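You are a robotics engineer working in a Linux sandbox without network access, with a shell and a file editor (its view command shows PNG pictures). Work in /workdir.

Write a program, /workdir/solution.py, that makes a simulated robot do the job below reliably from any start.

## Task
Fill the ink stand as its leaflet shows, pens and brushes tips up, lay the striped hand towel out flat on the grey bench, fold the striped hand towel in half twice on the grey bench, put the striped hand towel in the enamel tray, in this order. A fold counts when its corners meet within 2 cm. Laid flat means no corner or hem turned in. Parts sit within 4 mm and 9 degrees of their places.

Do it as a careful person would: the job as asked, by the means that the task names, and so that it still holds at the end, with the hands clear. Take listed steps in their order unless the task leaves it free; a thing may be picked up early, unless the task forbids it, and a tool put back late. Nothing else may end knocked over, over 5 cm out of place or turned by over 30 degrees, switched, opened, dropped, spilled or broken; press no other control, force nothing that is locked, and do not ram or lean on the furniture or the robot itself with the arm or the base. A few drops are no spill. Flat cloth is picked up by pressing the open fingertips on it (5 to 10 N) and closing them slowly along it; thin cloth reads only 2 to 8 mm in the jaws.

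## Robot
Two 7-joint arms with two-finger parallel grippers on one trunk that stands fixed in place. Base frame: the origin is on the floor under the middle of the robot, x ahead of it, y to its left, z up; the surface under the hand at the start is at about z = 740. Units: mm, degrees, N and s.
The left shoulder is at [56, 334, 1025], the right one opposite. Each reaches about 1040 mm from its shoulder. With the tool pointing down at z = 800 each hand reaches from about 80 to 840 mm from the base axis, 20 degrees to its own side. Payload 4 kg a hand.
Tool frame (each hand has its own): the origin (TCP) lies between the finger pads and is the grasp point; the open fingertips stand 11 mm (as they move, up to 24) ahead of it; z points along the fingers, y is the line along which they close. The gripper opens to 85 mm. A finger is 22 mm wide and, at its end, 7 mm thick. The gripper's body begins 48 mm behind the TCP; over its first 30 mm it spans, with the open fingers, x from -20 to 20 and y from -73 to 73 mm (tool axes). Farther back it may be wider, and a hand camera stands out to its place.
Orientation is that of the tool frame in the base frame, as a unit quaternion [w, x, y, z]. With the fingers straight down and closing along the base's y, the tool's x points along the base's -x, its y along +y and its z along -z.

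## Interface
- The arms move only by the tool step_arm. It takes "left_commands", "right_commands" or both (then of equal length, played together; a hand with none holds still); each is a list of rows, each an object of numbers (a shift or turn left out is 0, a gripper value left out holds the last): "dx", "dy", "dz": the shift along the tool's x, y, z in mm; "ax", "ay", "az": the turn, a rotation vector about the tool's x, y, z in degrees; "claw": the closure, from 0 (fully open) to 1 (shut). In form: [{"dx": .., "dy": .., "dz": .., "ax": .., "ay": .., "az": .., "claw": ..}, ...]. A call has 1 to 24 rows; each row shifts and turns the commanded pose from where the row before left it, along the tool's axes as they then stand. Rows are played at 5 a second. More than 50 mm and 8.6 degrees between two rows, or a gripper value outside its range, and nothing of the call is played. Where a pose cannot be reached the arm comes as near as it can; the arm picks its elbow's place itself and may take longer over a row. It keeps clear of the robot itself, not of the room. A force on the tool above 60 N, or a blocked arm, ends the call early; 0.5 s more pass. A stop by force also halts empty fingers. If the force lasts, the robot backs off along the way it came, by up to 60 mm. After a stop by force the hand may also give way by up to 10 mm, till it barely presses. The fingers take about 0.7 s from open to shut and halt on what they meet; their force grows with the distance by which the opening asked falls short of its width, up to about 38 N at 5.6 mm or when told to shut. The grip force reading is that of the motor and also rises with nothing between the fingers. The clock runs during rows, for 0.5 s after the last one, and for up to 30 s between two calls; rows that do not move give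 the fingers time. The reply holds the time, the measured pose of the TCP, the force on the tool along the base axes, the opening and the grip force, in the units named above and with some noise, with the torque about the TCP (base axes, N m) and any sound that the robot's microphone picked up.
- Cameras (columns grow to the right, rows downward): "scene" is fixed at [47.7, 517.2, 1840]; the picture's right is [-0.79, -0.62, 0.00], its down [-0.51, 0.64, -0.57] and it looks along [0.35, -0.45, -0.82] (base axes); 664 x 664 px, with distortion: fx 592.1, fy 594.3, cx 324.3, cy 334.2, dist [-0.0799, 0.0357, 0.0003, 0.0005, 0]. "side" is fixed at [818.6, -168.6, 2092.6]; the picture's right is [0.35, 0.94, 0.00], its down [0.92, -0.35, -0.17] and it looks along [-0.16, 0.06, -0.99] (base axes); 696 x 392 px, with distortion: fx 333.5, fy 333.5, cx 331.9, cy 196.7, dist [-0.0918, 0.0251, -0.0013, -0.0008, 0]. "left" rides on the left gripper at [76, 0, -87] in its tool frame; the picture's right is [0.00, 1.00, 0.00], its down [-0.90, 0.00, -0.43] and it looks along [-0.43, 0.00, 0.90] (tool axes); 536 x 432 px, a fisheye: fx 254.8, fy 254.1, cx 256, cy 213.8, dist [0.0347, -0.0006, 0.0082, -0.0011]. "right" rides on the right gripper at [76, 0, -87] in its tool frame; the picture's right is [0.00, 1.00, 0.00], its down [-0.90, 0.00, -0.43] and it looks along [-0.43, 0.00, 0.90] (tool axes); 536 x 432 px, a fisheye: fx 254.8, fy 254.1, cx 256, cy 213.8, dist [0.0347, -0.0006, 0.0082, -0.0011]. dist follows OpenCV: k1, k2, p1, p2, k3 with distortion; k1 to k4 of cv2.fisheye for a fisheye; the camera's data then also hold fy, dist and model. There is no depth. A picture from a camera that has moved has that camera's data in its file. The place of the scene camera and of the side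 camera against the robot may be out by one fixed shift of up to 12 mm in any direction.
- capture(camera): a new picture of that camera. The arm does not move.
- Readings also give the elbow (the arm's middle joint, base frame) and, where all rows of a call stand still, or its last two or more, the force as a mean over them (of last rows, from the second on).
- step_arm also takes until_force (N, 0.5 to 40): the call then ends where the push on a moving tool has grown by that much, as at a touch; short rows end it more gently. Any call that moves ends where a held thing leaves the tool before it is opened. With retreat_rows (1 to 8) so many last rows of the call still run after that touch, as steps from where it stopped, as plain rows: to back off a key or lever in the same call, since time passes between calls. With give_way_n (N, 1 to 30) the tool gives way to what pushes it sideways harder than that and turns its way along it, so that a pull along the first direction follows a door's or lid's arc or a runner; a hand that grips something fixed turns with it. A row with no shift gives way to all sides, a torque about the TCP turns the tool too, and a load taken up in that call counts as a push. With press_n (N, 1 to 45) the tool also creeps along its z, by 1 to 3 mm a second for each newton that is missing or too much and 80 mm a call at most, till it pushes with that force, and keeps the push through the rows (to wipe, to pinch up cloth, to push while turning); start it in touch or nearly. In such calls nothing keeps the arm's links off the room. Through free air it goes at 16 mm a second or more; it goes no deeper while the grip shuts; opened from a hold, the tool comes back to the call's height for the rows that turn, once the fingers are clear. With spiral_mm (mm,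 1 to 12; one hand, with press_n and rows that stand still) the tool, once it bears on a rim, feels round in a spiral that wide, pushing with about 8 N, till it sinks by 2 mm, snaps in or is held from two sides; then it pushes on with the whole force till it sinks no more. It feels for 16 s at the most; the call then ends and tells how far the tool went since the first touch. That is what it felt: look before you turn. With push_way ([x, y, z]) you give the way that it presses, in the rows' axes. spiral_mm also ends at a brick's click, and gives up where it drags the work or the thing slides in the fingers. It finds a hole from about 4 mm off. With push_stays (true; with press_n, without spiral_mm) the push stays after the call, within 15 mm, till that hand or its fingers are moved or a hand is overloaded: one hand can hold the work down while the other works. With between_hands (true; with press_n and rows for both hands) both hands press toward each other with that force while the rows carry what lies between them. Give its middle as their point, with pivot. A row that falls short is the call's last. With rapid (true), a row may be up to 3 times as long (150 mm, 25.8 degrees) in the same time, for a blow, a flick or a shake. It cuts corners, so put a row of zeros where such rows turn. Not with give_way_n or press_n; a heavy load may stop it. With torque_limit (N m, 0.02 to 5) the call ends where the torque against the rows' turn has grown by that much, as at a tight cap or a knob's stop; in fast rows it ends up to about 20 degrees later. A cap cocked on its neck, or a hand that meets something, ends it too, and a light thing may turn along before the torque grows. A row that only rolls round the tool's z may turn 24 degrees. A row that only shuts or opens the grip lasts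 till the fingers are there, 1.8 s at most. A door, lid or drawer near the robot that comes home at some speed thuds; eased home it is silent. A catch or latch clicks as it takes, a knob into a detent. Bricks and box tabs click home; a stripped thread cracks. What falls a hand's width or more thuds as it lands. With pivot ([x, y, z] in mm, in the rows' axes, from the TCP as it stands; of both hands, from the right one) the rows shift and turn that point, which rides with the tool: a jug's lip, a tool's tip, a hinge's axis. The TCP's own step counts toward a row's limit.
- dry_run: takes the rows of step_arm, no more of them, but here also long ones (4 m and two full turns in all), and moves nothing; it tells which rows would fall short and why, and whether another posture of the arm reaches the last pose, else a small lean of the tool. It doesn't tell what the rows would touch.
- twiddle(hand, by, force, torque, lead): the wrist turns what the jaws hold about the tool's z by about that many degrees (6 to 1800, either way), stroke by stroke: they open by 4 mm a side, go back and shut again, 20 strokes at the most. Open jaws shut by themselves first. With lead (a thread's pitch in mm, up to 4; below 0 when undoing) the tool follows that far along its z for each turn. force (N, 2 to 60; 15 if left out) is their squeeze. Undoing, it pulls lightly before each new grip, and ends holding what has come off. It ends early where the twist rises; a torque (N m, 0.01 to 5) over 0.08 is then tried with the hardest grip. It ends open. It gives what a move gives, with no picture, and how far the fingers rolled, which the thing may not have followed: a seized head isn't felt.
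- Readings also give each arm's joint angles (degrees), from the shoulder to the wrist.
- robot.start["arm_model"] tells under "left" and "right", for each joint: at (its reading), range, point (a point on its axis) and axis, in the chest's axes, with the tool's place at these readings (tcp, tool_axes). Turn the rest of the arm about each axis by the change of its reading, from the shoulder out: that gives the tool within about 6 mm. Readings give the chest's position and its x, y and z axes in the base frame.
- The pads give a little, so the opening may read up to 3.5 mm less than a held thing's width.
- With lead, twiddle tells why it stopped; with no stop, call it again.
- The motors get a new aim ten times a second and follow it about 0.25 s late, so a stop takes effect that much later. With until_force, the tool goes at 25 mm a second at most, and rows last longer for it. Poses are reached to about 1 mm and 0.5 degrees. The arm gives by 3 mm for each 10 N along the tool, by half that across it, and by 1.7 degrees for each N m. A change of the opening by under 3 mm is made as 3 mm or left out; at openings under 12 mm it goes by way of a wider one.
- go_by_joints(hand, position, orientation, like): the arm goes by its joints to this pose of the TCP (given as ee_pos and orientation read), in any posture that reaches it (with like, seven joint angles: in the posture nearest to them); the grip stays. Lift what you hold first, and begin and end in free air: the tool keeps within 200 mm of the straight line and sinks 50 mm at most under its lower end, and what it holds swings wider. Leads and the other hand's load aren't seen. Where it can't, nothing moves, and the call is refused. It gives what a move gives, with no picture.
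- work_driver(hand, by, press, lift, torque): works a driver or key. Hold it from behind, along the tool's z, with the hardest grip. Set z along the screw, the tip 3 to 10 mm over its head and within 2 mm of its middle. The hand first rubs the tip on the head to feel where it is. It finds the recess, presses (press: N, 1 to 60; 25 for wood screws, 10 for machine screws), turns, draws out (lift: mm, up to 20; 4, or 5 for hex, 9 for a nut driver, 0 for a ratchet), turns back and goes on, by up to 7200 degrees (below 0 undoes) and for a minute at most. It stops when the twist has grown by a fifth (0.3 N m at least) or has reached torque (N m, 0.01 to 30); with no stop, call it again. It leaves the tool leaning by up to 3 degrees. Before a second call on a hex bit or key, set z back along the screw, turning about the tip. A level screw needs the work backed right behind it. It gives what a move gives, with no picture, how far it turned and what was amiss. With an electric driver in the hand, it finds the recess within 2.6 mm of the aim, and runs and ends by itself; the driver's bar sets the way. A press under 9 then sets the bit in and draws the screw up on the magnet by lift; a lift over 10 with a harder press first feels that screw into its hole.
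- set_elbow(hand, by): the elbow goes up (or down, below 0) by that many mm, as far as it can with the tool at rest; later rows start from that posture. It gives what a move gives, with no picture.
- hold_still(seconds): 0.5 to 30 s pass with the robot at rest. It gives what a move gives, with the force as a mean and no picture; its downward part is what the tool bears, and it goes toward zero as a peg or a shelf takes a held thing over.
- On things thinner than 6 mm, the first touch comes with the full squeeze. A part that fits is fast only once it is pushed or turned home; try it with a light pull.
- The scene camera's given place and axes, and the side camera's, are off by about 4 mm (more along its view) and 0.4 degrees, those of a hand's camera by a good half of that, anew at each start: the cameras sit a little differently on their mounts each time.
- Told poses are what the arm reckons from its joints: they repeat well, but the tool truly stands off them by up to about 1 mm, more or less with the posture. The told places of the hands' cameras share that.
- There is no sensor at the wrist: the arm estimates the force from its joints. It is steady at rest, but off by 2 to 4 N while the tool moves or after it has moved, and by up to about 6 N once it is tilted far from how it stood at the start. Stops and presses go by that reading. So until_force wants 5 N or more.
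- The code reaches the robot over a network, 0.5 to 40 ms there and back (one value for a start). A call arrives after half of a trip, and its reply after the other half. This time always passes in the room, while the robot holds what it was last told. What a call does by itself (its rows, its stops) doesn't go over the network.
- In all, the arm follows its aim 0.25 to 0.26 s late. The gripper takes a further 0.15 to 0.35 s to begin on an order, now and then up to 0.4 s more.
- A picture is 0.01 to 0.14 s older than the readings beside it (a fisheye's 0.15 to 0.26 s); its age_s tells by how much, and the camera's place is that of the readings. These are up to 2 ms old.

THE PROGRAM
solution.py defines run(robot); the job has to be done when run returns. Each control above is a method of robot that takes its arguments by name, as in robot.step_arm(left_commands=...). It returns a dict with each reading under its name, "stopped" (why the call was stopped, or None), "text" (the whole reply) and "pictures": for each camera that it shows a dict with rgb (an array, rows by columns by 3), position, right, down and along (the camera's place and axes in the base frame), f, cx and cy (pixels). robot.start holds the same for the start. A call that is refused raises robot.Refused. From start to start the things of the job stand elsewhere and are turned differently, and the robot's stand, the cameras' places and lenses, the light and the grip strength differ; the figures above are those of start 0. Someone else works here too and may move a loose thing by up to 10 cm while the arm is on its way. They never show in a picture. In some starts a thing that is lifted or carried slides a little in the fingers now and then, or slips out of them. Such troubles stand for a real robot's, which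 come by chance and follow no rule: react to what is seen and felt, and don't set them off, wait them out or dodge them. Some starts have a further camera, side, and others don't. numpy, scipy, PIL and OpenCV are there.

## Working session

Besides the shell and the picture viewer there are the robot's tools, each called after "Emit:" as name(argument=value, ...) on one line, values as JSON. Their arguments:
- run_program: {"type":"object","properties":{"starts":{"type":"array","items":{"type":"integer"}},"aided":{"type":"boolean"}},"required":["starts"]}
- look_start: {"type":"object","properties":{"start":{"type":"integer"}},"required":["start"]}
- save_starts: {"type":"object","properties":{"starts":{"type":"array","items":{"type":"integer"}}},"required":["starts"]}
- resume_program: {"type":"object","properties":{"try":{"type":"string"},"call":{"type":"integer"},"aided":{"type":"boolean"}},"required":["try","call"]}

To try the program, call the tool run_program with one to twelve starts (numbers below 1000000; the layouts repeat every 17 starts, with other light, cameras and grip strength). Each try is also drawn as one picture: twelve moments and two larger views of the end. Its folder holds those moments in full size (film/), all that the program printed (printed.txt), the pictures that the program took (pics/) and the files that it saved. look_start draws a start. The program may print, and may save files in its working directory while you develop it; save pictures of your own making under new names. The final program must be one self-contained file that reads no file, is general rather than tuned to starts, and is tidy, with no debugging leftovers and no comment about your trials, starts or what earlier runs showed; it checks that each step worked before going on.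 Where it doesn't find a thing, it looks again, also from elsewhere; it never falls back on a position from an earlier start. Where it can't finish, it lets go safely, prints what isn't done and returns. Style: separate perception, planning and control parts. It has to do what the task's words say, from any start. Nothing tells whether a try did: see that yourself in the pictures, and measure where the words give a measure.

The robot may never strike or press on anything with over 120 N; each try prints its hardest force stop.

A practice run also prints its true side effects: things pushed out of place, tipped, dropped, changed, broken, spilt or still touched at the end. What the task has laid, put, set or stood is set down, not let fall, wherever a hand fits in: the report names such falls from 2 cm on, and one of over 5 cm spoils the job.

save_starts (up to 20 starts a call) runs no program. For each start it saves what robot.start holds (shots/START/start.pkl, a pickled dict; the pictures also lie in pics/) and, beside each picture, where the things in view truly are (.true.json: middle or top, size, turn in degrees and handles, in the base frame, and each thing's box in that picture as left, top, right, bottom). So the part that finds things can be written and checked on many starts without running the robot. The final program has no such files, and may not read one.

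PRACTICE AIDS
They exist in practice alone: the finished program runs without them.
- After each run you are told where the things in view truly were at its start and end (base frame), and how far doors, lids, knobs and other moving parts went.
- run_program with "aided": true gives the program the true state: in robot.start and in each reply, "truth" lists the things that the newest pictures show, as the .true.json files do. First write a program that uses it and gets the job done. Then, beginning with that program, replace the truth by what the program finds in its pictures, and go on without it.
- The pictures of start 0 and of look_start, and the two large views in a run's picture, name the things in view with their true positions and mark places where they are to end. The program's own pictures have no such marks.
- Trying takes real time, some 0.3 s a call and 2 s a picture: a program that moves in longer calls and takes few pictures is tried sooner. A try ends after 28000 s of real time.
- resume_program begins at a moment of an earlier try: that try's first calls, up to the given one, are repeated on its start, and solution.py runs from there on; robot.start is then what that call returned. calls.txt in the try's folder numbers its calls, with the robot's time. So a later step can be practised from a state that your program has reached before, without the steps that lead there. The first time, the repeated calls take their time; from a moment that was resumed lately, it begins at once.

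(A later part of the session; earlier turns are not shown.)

```bash
cd /workdir && for s in 19 26; do echo == $s; awk '/STAND DONE/{f=1} f' runs/046_start$s/log.txt | grep "^\*" | grep -v "strain\|REFUSED" | sed 's/| open/|/' | tr -s ' ' | cut -c1-175; done
```

```text
== 19
* STAND DONE t486
* #316 t503 inspect right area 0.18 S0.96 h3 f36 c0:3 C0.80 h39 f36 FALSE C0.50 h10 f32 FALSE C0.43 h29 f26 FALSE | 0.18 top 59 z [ 1 1 33 3]
* #316 t503 open None [] | 0.18 top 59 z [ 1 1 33 3]
* #323 t517 took {'right': (2.0, (36.0, 1.0))} r->c0:14 | 0.17 top 55 z [22 1 34 3]
* #334 t541 inspect left area 0.44 C0.56 h3 f78 c1:16 | 0.45 top 77 z [65 1 2 6]
* #340 t555 took {'left': (2.3, (78.0, 1.0))} l->c1:8 | 0.43 top 77 z [65 5 4 6]
* #343 t562 stretched 317.4 | 0.12 top 297 z [290 271 79 65]
* #345 t566 shaken | 0.31 top 298 z [289 272 94 83]
* #348 t571 trail left area 0.39 True [158, 163, 166] | 0.65 top 107 z [98 81 1 1]
* #350 t572 trail right area 0.39 True [148, 174, 116] | 0.65 top 107 z [98 81 1 1]
* #353 t578 released x [-22 0 176 125] | 0.77 top 20 z [-43 -59 1 1]
* #360 t588 inspect right area 0.75 C0.99 h5 f78 c2:2 C0.55 h11 f78 c1:19 S0.50 h12 f78 c0:19 S0.45 h19 f60 FALSE | 0.76 top 20 z [-44 -59 1 1]
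* #360 t588 open None [] | 0.76 top 20 z [-44 -59 1 1]
* #367 t604 took {'right': (2.3, (78.0, 1.0))} r->c2:20 | 0.75 top 21 z [-58 -37 1 1]
* #377 t628 inspect left area 0.39 S0.79 h7 f78 c0:10 S0.41 h8 f78 FALSE | 0.41 top 78 z [15 1 50 6]
* #383 t646 took {'left': (3.2, (78.0, -1.0))} l->c0:17 | 0.4 top 78 z [29 1 49 5]
* #386 t652 stretched 409.1 | 0.15 top 303 z [303 144 276 137]
* #388 t656 shaken | 0.17 top 301 z [301 116 276 124]
* #397 t670 inspect left area 0.52 S0.74 h21 f74 c0:20 | 0.51 top 49 z [17 11 29 3]
* #403 t689 took {'left': (2.3, None)} l->c0:19 | 0.5 top 49 z [30 11 29 5]
* #406 t696 stretched 425.5 | 0.17 top 301 z [301 153 277 119]
* #408 t700 shaken | 0.2 top 300 z [300 120 277 137]
* #417 t714 inspect left area 0.54 S0.52 h10 f78 c0:3 S0.46 h13 f76 FALSE | 0.53 top 49 z [12 12 33 6]
* #423 t732 took {'left': (2.3, (78.0, -1.0))} l->c0:21 | 0.53 top 49 z [ 9 12 33 1]
* #426 t739 stretched 406.1 | 0.15 top 301 z [280 149 277 138]
* #428 t744 shaken | 0.32 top 299 z [279 153 277 134]
* #441 t766 inspect right area 0.49 S0.55 h21 f36 c0:16 S0.51 h15 f56 FALSE C0.47 h5 f14 FALSE | 0.48 top 34 z [ 1 12 2 5]
* #441 t766 open None [] | 0.48 top 34 z [ 1 12 2 5]
* #446 t779 took {'right': (2.0, None)} r->c0:8 | 0.47 top 34 z [ 7 12 2 5]
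* #458 t804 inspect right area 0.36 C0.91 h5 f36 c2:2 S0.42 h10 f48 FALSE C0.41 h12 f40 FALSE | 0.39 top 63 z [14 1 1 3]
* #458 t804 open None [] | 0.39 top 63 z [14 1 1 3]
* #465 t820 took {'right': (7.2, None)} r->c2:8 | 0.38 top 61 z [11 3 14 3]
* #478 t849 inspect right area 0.37 | 0.37 top 41 z [ 5 9 24 2]
* #478 t849 open None [] | 0.37 top 41 z [ 5 9 24 2]
* #486 t872 took {'right': (2.9, None)} r->c0:18 | 0.34 top 41 z [18 9 23 2]
* #498 t896 inspect right area 0.29 C0.72 h10 f34 c2:5 S0.44 h29 f52 c3:7 | 0.31 top 52 z [36 1 10 35]
* #498 t896 open None [] | 0.31 top 52 z [36 1 10 35]
* #505 t910 took {'right': (1.7, (34.0, 1.0))} r->c2:19 | 0.29 top 52 z [36 1 24 36]
* #517 t938 inspect left area 0.37 | 0.4 top 76 z [28 1 73 1]
* #523 t956 took {'left': (1.7, None)} l->c0:36 | 0.39 top 76 z [24 1 73 1]
* #526 t963 stretched 426.9 | 0.17 top 310 z [292 176 297 136]
* #528 t967 shaken | 0.28 top 303 z [291 127 297 111]
* #537 t982 inspect left area 0.48 | 0.47 top 49 z [ 1 10 49 4]
* #543 t1000 took {'left': (2.0, None)} l->c3:36 | 0.44 top 49 z [ 1 10 49 3]
* LIMIT
== 26
* STAND DONE t345
* #239 t363 inspect right area 0.25 S0.98 h3 f48 c0:3 S0.49 h10 f22 c3:3 C0.45 h23 f38 FALSE | 0.25 top 62 z [ 3 1 31 3]
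* #239 t363 open None [] | 0.25 top 62 z [ 3 1 31 3]
* #244 t377 took {'right': (0.0, (48.0, 1.0))} r->c0:44 | 0.28 top 48 z [ 4 1 26 2]
* #253 t391 inspect right area 0.29 S0.98 h3 f36 c0:3 S0.91 h0 f42 c3:3 | 0.28 top 48 z [ 4 1 26 2]
* #253 t391 open None [] | 0.28 top 48 z [ 4 1 26 2]
* #258 t401 took {'right': (2.4, (36.0, 1.0))} r->c0:18 | 0.26 top 48 z [11 1 27 2]
* #267 t423 inspect left area 0.45 C0.94 h0 f78 c1:1 C0.80 h24 f44 FALSE | 0.46 top 76 z [58 1 1 1]
* #273 t440 took {'left': (2.4, (78.0, 1.0))} l->c1:21 | 0.46 top 76 z [58 1 1 1]
* #276 t447 stretched 324.5 | 0.09 top 300 z [284 272 75 74]
* #278 t451 shaken | 0.39 top 299 z [284 271 109 103]
* #281 t456 trail left area 0.34 True [137, 143, 151] | 0.64 top 109 z [94 80 1 29]
* #283 t458 trail right area 0.17 True [166, 168, 192] | 0.64 top 109 z [94 80 1 29]
* #286 t462 released x [-12 -5 184 178] | 0.8 top 29 z [-48 -64 1 29]
* #295 t476 inspect right area 0.77 C0.94 h0 f78 c2:3 S0.57 h0 f78 c0:6 C0.50 h8 f78 c1:11 | 0.8 top 29 z [-48 -64 1 29]
* #295 t476 open [ 262.8 -175.1] 2.5 [(1, -1), (-1, 1), (-1, -1)] | 0.8 top 29 z [-48 -64 1 29]
* #301 t490 slid x [ 14 21 277 253] | 1.0 top 29 z [ 1 1 1 29]
* #308 t499 inspect right area 1.02 C0.98 h0 f78 c2:4 S0.93 h2 f78 c0:2 C0.85 h3 f78 c1:6 | 1.0 top 29 z [ 1 1 1 29]
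* #308 t499 open [ 343.1 -187.2] -0.9 [(1, -1)] | 1.0 top 29 z [ 1 1 1 29]
* #315 t517 swept | 0.94 top 65 z [ 2 1 1 65]
* #322 t527 inspect right area 0.95 C0.99 h0 f78 c2:4 C0.87 h0 f78 c1:6 S0.68 h16 f78 c3:3 | 0.95 top 24 z [15 1 1 22]
* #322 t527 open [ 377. -226.9] 0.5 [(-1, -1)] | 0.95 top 24 z [15 1 1 22]
* #329 t543 slid x [ 62 20 275 286] | 0.95 top 19 z [ 1 1 1 19]
* #336 t554 inspect right area 0.97 C0.98 h3 f78 c2:3 S0.87 h23 f78 c3:5 C0.84 h0 f78 c1:6 S0.58 h2 f78 c0:2 | 0.95 top 19 z [ 1 1 1 19]
* #336 t554 open None [] | 0.95 top 19 z [ 1 1 1 19]
* #344 t584 took {'left': (2.4, (78.0, 1.0)), 'right': (2.1, (78.0, 1.0))} l->c1:18 r->c0:22 | 0.89 top 26 z [ 8 1 1 23]
* #347 t590 stretched 332.4 | 0.11 top 299 z [281 274 75 58]
* #349 t594 shaken | 0.26 top 297 z [279 272 81 77]
* #352 t600 trail left area 0.35 True [145, 154, 162] | 0.69 top 107 z [90 79 1 22]
* #354 t601 trail right area 0.41 True [183, 171, 113] | 0.69 top 107 z [90 79 1 22]
* #357 t606 released x [-13 -7 184 191] | 0.82 top 22 z [-43 -64 1 22]
* #366 t621 inspect right area 0.79 C0.98 h0 f78 c2:3 S0.59 h0 f78 c0:8 S0.56 h18 f78 c3:1 C0.52 h0 f78 c1:11 | 0.82 top 22 z [-43 -64 1 22]
* #366 t621 open [ 257.9 -186.6] 1.0 [(-1, 1), (-1, -1)] | 0.82 top 22 z [-43 -64 1 22]
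* #373 t638 slid x [ 33 19 275 279] | 0.99 top 21 z [ 1 1 1 21]
* #380 t647 inspect right area 1.02 C0.96 h0 f78 c2:4 C0.92 h0 f78 c1:6 S0.82 h16 f78 c3:1 S0.78 h14 f78 c0:8 | 0.99 top 21 z [ 1 1 1 21]
* #380 t647 open [ 347.2 -190. ] 1.0 [(-1, -1)] | 0.99 top 21 z [ 1 1 1 21]
* #387 t666 swept | 1.0 top 20 z [ 1 1 1 20]
* #394 t676 inspect right area 1.02 C0.97 h3 f78 c2:4 C0.89 h0 f78 c1:6 S0.89 h5 f78 c0:1 S0.84 h20 f78 c3:3 | 1.0 top 20 z [ 1 1 1 20]
* #394 t676 open [ 350.5 -193. ] 1.6 [(1, -1)] | 1.0 top 20 z [ 1 1 1 20]
* #402 t702 took {'left': (2.4, (78.0, -1.0)), 'right': (2.4, (78.0, -1.0))} l->c2:18 r->c3:52 | 0.89 top 27 z [1 1 1 6]
* #405 t708 stretched 296.1 | 0.1 top 301 z [ 79 79 271 274]
* #407 t713 shaken | 0.22 top 299 z [ 98 94 270 273]
* #410 t718 trail left area 0.24 True [116, 114, 113] | 0.51 top 109 z [ 9 1 79 81]
* #412 t719 trail right area 0.36 True [115, 115, 113] | 0.51 top 109 z [ 9 1 79 81]
* #415 t724 released x [155 158 -23 -3] | 0.68 top 12 z [ 6 1 -92 -95]
* #424 t738 inspect right area 0.64 C0.94 h3 f78 c1:5 S0.78 h3 f78 c3:3 C0.72 h0 f78 c2:17 S0.46 h11 f78 c0:5 | 0.66 top 12 z [ 6 1 -93 -95]
* #424 t738 open None [] | 0.66 top 12 z [ 6 1 -93 -95]
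* #431 t762 took {'right': (1.5, None)} r->c0:16 | 0.65 top 27 z [ 18 1 -93 -88]
* #443 t786 inspect right area 0.49 C0.94 h0 f78 c1:4 C0.68 h20 f78 c2:5 S0.47 h45 f18 c0:2 | 0.48 top 43 z [43 1 6 1]
* #443 t786 open None [] | 0.48 top 43 z [43 1 6 1]
* #450 t808 took {'right': (2.4, (78.0, 1.0))} r->c1:19 | 0.47 top 43 z [42 1 9 1]
* #460 t832 inspect left area 0.47 S0.79 h0 f64 c3:0 | 0.49 top 78 z [ 1 44 1 1]
* #465 t846 took {'left': (2.4, (64.0, -1.0))} l->c3:14 | 0.47 top 78 z [ 1 44 1 3]
* #468 t852 stretched 407.9 | 0.23 top 299 z [142 273 143 272]
* #470 t857 shaken | 0.17 top 298 z [105 271 123 270]
* #479 t871 inspect left area 0.53 S0.90 h0 f76 FALSE S0.86 h0 f78 c0:3 C0.65 h5 f22 c2:3 | 0.52 top 50 z [ 7 21 1 1]
* #485 t890 took {'left': (3.3, (76.0, -1.0))} l->c3:19 | 0.52 top 50 z [ 6 21 1 13]
* #488 t898 stretched 383.4 | 0.22 top 302 z [154 271 138 287]
* #490 t902 shaken | 0.23 top 300 z [128 271 114 285]
* #499 t916 inspect left area 0.53 S0.92 h19 f56 FALSE S0.88 h0 f78 c0:3 C0.81 h0 f78 c2:2 | 0.51 top 51 z [ 7 22 1 4]
* #505 t934 took {'left': (2.4, (78.0, 1.0))} l->c0:19 | 0.5 top 51 z [ 1 22 1 5]
* #508 t941 stretched 330.2 | 0.08 top 299 z [275 271 80 80]
* #510 t945 shaken | 0.36 top 299 z [285 271 92 100]
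* #513 t950 trail left area 0.25 True [108, 104, 112] | 0.46 top 108 z [82 81 1 1]
* #515 t951 trail right area 0.08 True [106, -277, -277] | 0.46 top 108 z [82 81 1 1]
* #518 t956 released x [-12 -8 125 147] | 0.73 top 19 z [-62 -62 1 1]
* #525 t967 inspect right area 0.70 C0.90 h15 f78 FALSE S0.72 h14 f66 c3:17 C0.68 h5 f78 c1:6 S0.57 h11 f78 c0:11 | 0.72 top 19 z [-62 -62 1 1]
* #525 t967 open None [] | 0.72 top 19 z [-62 -62 1 1]
* #531 t987 took {'right': (2.4, (66.0, 1.0))} r->c3:14 | 0.7 top 28 z [-55 -63 1 1]
* LIMIT
```

```bash
cd /workdir && wc -l src/*.py && cat mk.sh && cat src/a_head.py src/b4_towel.py
```

```text
   102 src/a_head.py
   202 src/b1_view.py
   435 src/b2_things.py
   111 src/b3_scene.py
   214 src/b4_towel.py
   128 src/c0_arm.py
   307 src/c1_plan.py
   240 src/c2_towel.py
    20 src/cam.py
   106 src/d_hands.py
   118 src/e1_work.py
   279 src/e2_stand.py
   389 src/e3_towel.py
    27 src/e4_job.py
    15 src/kin.py
    36 src/x1.py
    21 src/x2.py
    30 src/x3.py
    24 src/x4.py
    23 src/x5.py
    25 src/x6.py
    29 src/y1.py
     9 src/y2.py
     6 src/y3.py
    14 src/y4.py
    27 src/y5.py
    10 src/y6.py
    96 src/z_log.py
  3043 total
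#!/bin/bash
cd /workdir; o="src/a_head.py $(ls src/[bc][0-9]*.py) src/d_hands.py $(ls src/e[0-9]*.py)"; for f in "$@"; do o="$o src/$f.py"; done; cat $o > solution.py; python3 -m py_compile solution.py
"""Fill the ink stand, then flatten the towel, fold it twice and put it in the tray.

The file has four parts: geometry, perception (pictures to poses), planning (poses to
hand poses) and control (the arms, and the steps of the job with their checks).
Units are mm, degrees and N, in the robot's base frame.
"""
from dataclasses import dataclass, field

import cv2
import numpy as np
from scipy import ndimage
from scipy.optimize import least_squares, minimize
from scipy.spatial.transform import Rotation

# --------------------------------------------------------------------------------------
# Geometry
# --------------------------------------------------------------------------------------

BENCH_Z = 740.0
HANDS = ("left", "right")
SIDE = {"left": 1.0, "right": -1.0}
CAMERA_MOUNT = np.array([76.0, 0.0, -87.0])
FINGER_REACH = 24.0
UP = np.array([0.0, 0.0, 1.0])


def unit(vector):
    vector = np.asarray(vector, float)
    return vector / (np.linalg.norm(vector) + 1e-12)


def heading(vector):
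    return float(np.degrees(np.arctan2(vector[1], vector[0])))


def angle_between(a, b):
    return float(np.degrees(np.arccos(np.clip(unit(a) @ unit(b), -1.0, 1.0))))


def way(angle):
    """The level unit vector with this heading."""
    return np.array([np.cos(np.radians(angle)), np.sin(np.radians(angle))])


def wrap(angle, period=360.0, middle=0.0):
    return (angle - middle + period / 2) % period - period / 2 + middle


def turn(vector):
    """The matrix of a rotation vector given in degrees."""
    return Rotation.from_rotvec(vector, degrees=True).as_matrix()


def turn_z(angle):
    return turn([0.0, 0.0, angle])


def at(xy, z):
    return np.array([xy[0], xy[1], z], float)


def distance(a, b):
    """Level distance between two points."""
    return float(np.hypot(a[0] - b[0], a[1] - b[1]))


def tool_axes(facing, lean=(0.0, 0.0)):
    """Tool axes with the camera at heading `facing` and the wrist leaning towards `lean`."""
    return turn([-lean[1], lean[0], 0.0]) @ turn_z(facing) @ np.diag([1.0, -1.0, -1.0])


def facing_and_lean(hand, axes):
    """The inverse of tool_axes, with the facing inside the range of that hand's wrist."""
    back = -axes[:, 2]
    lean = unit(back[:2]) * np.degrees(np.arccos(np.clip(back[2], -1.0, 1.0)))
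    facing = heading(turn([lean[1], -lean[0], 0.0]) @ axes[:, 0])
    return np.array([wrap(facing, middle=-45.0 * SIDE[hand]), *lean])


@dataclass
class Pose:
    """A frame: of a tool, or of a thing."""
    point: np.ndarray
    axes: np.ndarray

    def place(self, local):
        return np.asarray(local, float) @ self.axes.T + self.point

    def local(self, points):
        return (np.asarray(points, float) - self.point) @ self.axes

    def shifted(self, shift):
        return Pose(self.point + np.asarray(shift, float), self.axes)

    def at_height(self, z):
        return Pose(at(self.point, z), self.axes)

    @property
    def yaw(self):
        return heading(self.axes[:, 0])



# --------------------------------------------------------------------------------------
# Perception: the towel
# --------------------------------------------------------------------------------------

TOWEL_LENGTH, TOWEL_WIDTH = 354.0, 256.0
STRIPE_PERIOD, STRIPE_WIDTH = 44.4, 8.0
CLOTH_Z = BENCH_Z + 1.5


@dataclass
class Corner:
    """A corner of the towel with the ways of its two hems. Stripes run along the short hem; at one end one lies on it."""
    point: np.ndarray
    long: np.ndarray
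    short: np.ndarray
    striped: bool
    score: float
    height: float = 0.0
    free: float = 0.0

    def inside(self, along_long, along_short):
        return self.point + self.long * along_long + self.short * along_short


def grid(first, second):
    return np.stack(np.meshgrid(first, second), -1).reshape(-1, 2).astype(float)


class Cloth:
    """The towel as it shows in one view, seen from above at the level where it lies."""

    def __init__(self, view, scene, middle, level=CLOTH_Z, tray=False):
        self.view = view
        self.plan = plan = Plan([view], middle - [240.0, 330.0], middle + [240.0, 330.0], level, 1.0)
        light, red, blue = np.moveaxis(plan.tones, -1, 0)
        self.stripe = np.clip((blue - red - 0.08) / 0.3, 0.0, 1.0) * (red < 0.0) * (blue + red < 0.2)
        cream = np.maximum((red - blue - 0.03) / 0.08, (light - 0.06) / 0.14) * (red < 0.14) * (blue > -0.17) * (light > -0.7)
        self.cover = np.clip(np.maximum(cream, 2.0 * self.stripe), 0.0, 1.0)
        other = ~plan.seen | (plan.xy[..., 0] < scene.front - 14.0)
        if scene.tray is not None and not tray:
            other |= plan.inside(footprint(scene.tray, TRAY_SIZE + 16.0))
        if scene.stand is not None:
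            other |= plan.inside(footprint(scene.stand, STAND_SIZE + 2.0))
        other |= scene.resample(scene.behind, plan)
        pieces = blobs(opened(closed((self.cover > 0.5) & ~other, 3), 3), 2500)
        self.mask = max(pieces, key=lambda piece: self.stripe[piece].sum(), default=np.zeros_like(other))
        self.mask = ndimage.binary_fill_holes(self.mask)
        self.cover = np.where(shrunk(self.mask, 3), 1.0, self.cover * grown(self.mask, 4)).astype(np.float32)
        self.hidden = grown(other, 2)

    @property
    def area(self):
        return self.plan.area(self.mask)

    def covered(self, points):
        """The share of these points that the towel covers, of those that are in view."""
        seen = self.plan.values(self.hidden, points) < 0.5
        return float((self.plan.values(self.mask, points)[seen] > 0.5).sum() / max(1, seen.sum()))

    def outline(self):
        contours, _ = cv2.findContours(self.mask.astype(np.uint8), cv2.RETR_EXTERNAL, cv2.CHAIN_APPROX_NONE)
        return self.plan.points(max(contours, key=len)[:, 0]) if contours else np.zeros((0, 2))

    def tips(self):
        """Points a little inside the ends that stick out farthest, and last the middle."""
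        core = self.plan.xy[shrunk(self.mask, 13)]
        if len(core) == 0:
            return []
        middle, tips = core.mean(0), []
        ends = [core[np.argmax(core @ way(angle))] for angle in range(0, 360, 15)]
        for end in sorted(ends, key=lambda end: -distance(end, middle)):
            if all(distance(end, tip) > 50.0 for tip in tips):
                tips.append(end)
        return tips + [core[np.linalg.norm(core - middle, axis=1).argmin()]]

    def corner_scores(self, points, longs, shorts, striped):
        """How well bare bench, cloth and stripes lie around each of these would-be corners, from 0 to 1."""
        def mean(image, offsets):
            return self.plan.values(image, points[:, None] + offsets[:, :1] * longs[:, None] + offsets[:, 1:] * shorts[:, None]).mean(1)

        along, across = np.arange(2.0, 31.0, 4.0), np.arange(4.0, 27.0, 5.0)
        first = 0.0 if striped else STRIPE_PERIOD - STRIPE_WIDTH
        bare = 1.0 - np.maximum(self.cover, 0.5 * self.hidden)
        score = mean(bare, grid(along, [-2.5, -6.0])) * mean(bare, grid([-2.5, -6.0], along))
        score *= mean(self.cover, grid(along, [2.0, 5.0])) * mean(self.cover, grid([2.0, 5.0], along))
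        score *= 1.0 - mean(self.stripe, grid(np.arange(13.0 if striped else 4.0, 31.0, 3.0), across))
        return score * (0.35 + 0.65 * mean(self.stripe, grid([first + 2.5, first + 5.5], across)))

    def free_hem(self, corner):
        """How far from a corner its short hem runs along bare bench, with no other layer over it."""
        along = np.arange(6.0, 80.0, 2.0)
        first = 0.0 if corner.striped else STRIPE_PERIOD - STRIPE_WIDTH

        def most(image, offsets):
            return np.max([self.plan.values(image, corner.inside(offset, along[:, None])) for offset in offsets], 0)

        clear = (most(1.0 - self.cover, (-4.0, -8.0, -12.0)) > 0.5) & (most(self.stripe, first + np.arange(-6.0, 15.0, 3.0)) > 0.4)
        return float(along[np.argmin(np.r_[clear[:-1], False])])

    def best_corner(self, point, inward, reach, swing, kinds):
        """The likeliest corner near a point, with its bisector near the heading `inward`."""
        best = None
        for step, turn_step in ((2.0, 5.0), (0.7, 1.7)):
            steps, angles = np.arange(-reach, reach + 0.1, step), inward + np.arange(-swing, swing + 0.1, turn_step)
            points = np.repeat(point + grid(steps, steps), len(angles), 0)
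            angles = np.tile(angles, len(steps) ** 2)
            for striped, sense in kinds:
                longs, shorts = way(angles - 45.0 * sense).T, way(angles + 45.0 * sense).T
                scores = self.corner_scores(points, longs, shorts, striped)
                index = scores.argmax()
                if best is None or scores[index] > best.score:
                    best = Corner(points[index], longs[index], shorts[index], striped, float(scores[index]))
            point, inward, reach, swing, kinds = best.point, heading(best.long + best.short), 1.4, 3.4, [kind_of(best)]
        return best

    def corners(self, least=0.25):
        """The corners that lie free on the bench, the clearest first."""
        outline, found = self.outline(), []
        before, after = np.roll(outline, 16, 0) - outline, np.roll(outline, -16, 0) - outline
        bend = (before * after).sum(1) / (np.linalg.norm(before, axis=1) * np.linalg.norm(after, axis=1) + 1e-6)
        convex = self.plan.values(self.mask, outline + (before + after) / 4) > 0.5 if len(outline) else []
        for index in np.flatnonzero((bend > -0.62) & (bend == ndimage.maximum_filter1d(bend, 21, mode="wrap")) & convex):
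            inward = heading(unit(before[index]) + unit(after[index]))
            corner = self.best_corner(outline[index] - way(inward), inward, 6.0, 20.0, [(striped, sense) for striped in (True, False) for sense in (1, -1)])
            if corner.score > least and all(distance(corner.point, other.point) > 12.0 for other in found):
                found.append(corner)
        return sorted(found, key=lambda corner: -corner.score)


def kind_of(corner):
    return corner.striped, int(np.sign(wrap(heading(corner.short) - heading(corner.long))))


def seen_twice(first, second, corner):
    """The corner where two views agree on it: one that stands off the bench shows at different places in them."""
    near, far = first.view.camera.point, second.view.camera.point
    best = None
    for height in np.arange(0.0, 56.0, 5.0):
        point = near + (at(corner.point, CLOTH_Z) - near) * (1.0 - height / (near[2] - CLOTH_Z))
        shown = far + (point - far) * (far[2] - CLOTH_Z) / (far[2] - point[2])
        other = second.best_corner(shown[:2], heading(corner.long + corner.short), 2.0, 5.0, [kind_of(corner)])
        if best is None or other.score > best.score:
            best = other
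    rays = np.array([near - at(corner.point, CLOTH_Z), far - at(best.point, CLOTH_Z)])
    slopes = rays[:, :2] / rays[:, 2:]
    height = float(np.clip((best.point - corner.point) @ (slopes[0] - slopes[1]) / np.sum((slopes[0] - slopes[1]) ** 2), 0.0, 60.0))
    point = corner.point + slopes[0] * height if height > 9.0 else (corner.point + best.point) / 2
    return Corner(point, corner.long, corner.short, corner.striped, (corner.score + best.score) / 2, height, first.free_hem(corner))


def corner_of(frame, x, y):
    """The corner of an open towel on the side x, y (each 1 or -1) of its frame, which has x along the stripes."""
    point = frame.place([x * TOWEL_WIDTH / 2, y * TOWEL_LENGTH / 2, 0.0])[:2]
    return Corner(point, -y * frame.axes[:2, 1], -x * frame.axes[:2, 0], False, 1.0, 0.0, 78.0)


def open_frame(cloth, corners):
    """If the towel lies open but for a corner or so: its frame, and the sides of the corners that do not lie out."""
    corners = [corner for corner in corners if corner.score > 0.55 and corner.height < 20.0]
    middles = [corner.inside(TOWEL_LENGTH / 2, TOWEL_WIDTH / 2) for corner in corners]
    corners = max(([corner for corner, other in zip(corners, middles) if distance(middle, other) < 35.0] for middle in middles), key=len, default=[])
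    if not corners or cloth.area < 0.45 * TOWEL_LENGTH * TOWEL_WIDTH:
        return None, []
    points = np.array([corner.point for corner in corners])
    rough = level_frame(corners[0].inside(TOWEL_LENGTH / 2, TOWEL_WIDTH / 2), BENCH_Z, wrap(heading(corners[0].short), 180.0))
    sides = np.sign(rough.local(np.c_[points, np.zeros(len(points))])[:, :2])

    def misses(guess):
        placed = guess[:2] + sides * [TOWEL_WIDTH / 2, TOWEL_LENGTH / 2] @ turn_z(guess[2])[:2, :2].T
        return np.r_[(placed - points).ravel(), 0.2 * (guess[2] - rough.yaw)]

    fit = least_squares(misses, [*rough.point[:2], rough.yaw], loss="soft_l1", f_scale=3.0)
    frame = level_frame(fit.x[:2], BENCH_Z, fit.x[2])
    inside = grid(np.linspace(-0.48, 0.48, 20) * TOWEL_WIDTH, np.linspace(-0.48, 0.48, 28) * TOWEL_LENGTH)
    if cloth.covered(frame.point[:2] + inside @ frame.axes[:2, :2].T) < 0.95:
        return None, []
    found = {tuple(side) for side, miss in zip(sides, fit.fun[:-1].reshape(-1, 2)) if np.linalg.norm(miss) < 8.5}
    return frame, [(x, y) for x in (1, -1) for y in (1, -1) if (x, y) not in found]


@dataclass
class Folded:
    """The outline of the folded towel: a frame with x across its long side, its size, and how much of that it fills."""
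    frame: Pose
    breadth: float
    depth: float
    filled: float

    @classmethod
    def of(cls, cloth):
        if not cloth.mask.any():
            return None
        middle, angle, breadth, depth = cloth.plan.rectangle(cloth.mask)
        return cls(level_frame(middle, BENCH_Z, wrap(angle - 90.0, 180.0)), breadth, depth, cloth.area / (breadth * depth))

    def measures(self, breadth, depth, spare):
        """Whether it has about this size: layers that miss each other make it larger."""
        return -10.0 < self.breadth - breadth < spare and -10.0 < self.depth - depth < spare and self.filled > 0.86 and abs(self.frame.yaw) < 25.0


def lies_in_tray(cloth, tray):
    """Whether the stripes show inside the tray alone, on a patch the size of the folded towel."""
    stripes = opened((cloth.stripe > 0.6) & cloth.mask, 1)
    if cloth.plan.area(stripes) < 2.0 * STRIPE_WIDTH * TOWEL_WIDTH / 2:
        return False
    _, _, length, width = cloth.plan.rectangle(stripes)
    outside = stripes & ~cloth.plan.inside(footprint(tray, TRAY_SIZE))
    return bool(cloth.plan.area(outside) < 60.0 and length < 200.0 and width < 160.0)


def corner_merit(corner):
    """How sure a pinch there is to take this corner and nothing else."""
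    return corner.score + min(corner.free, 50.0) / 100.0
```

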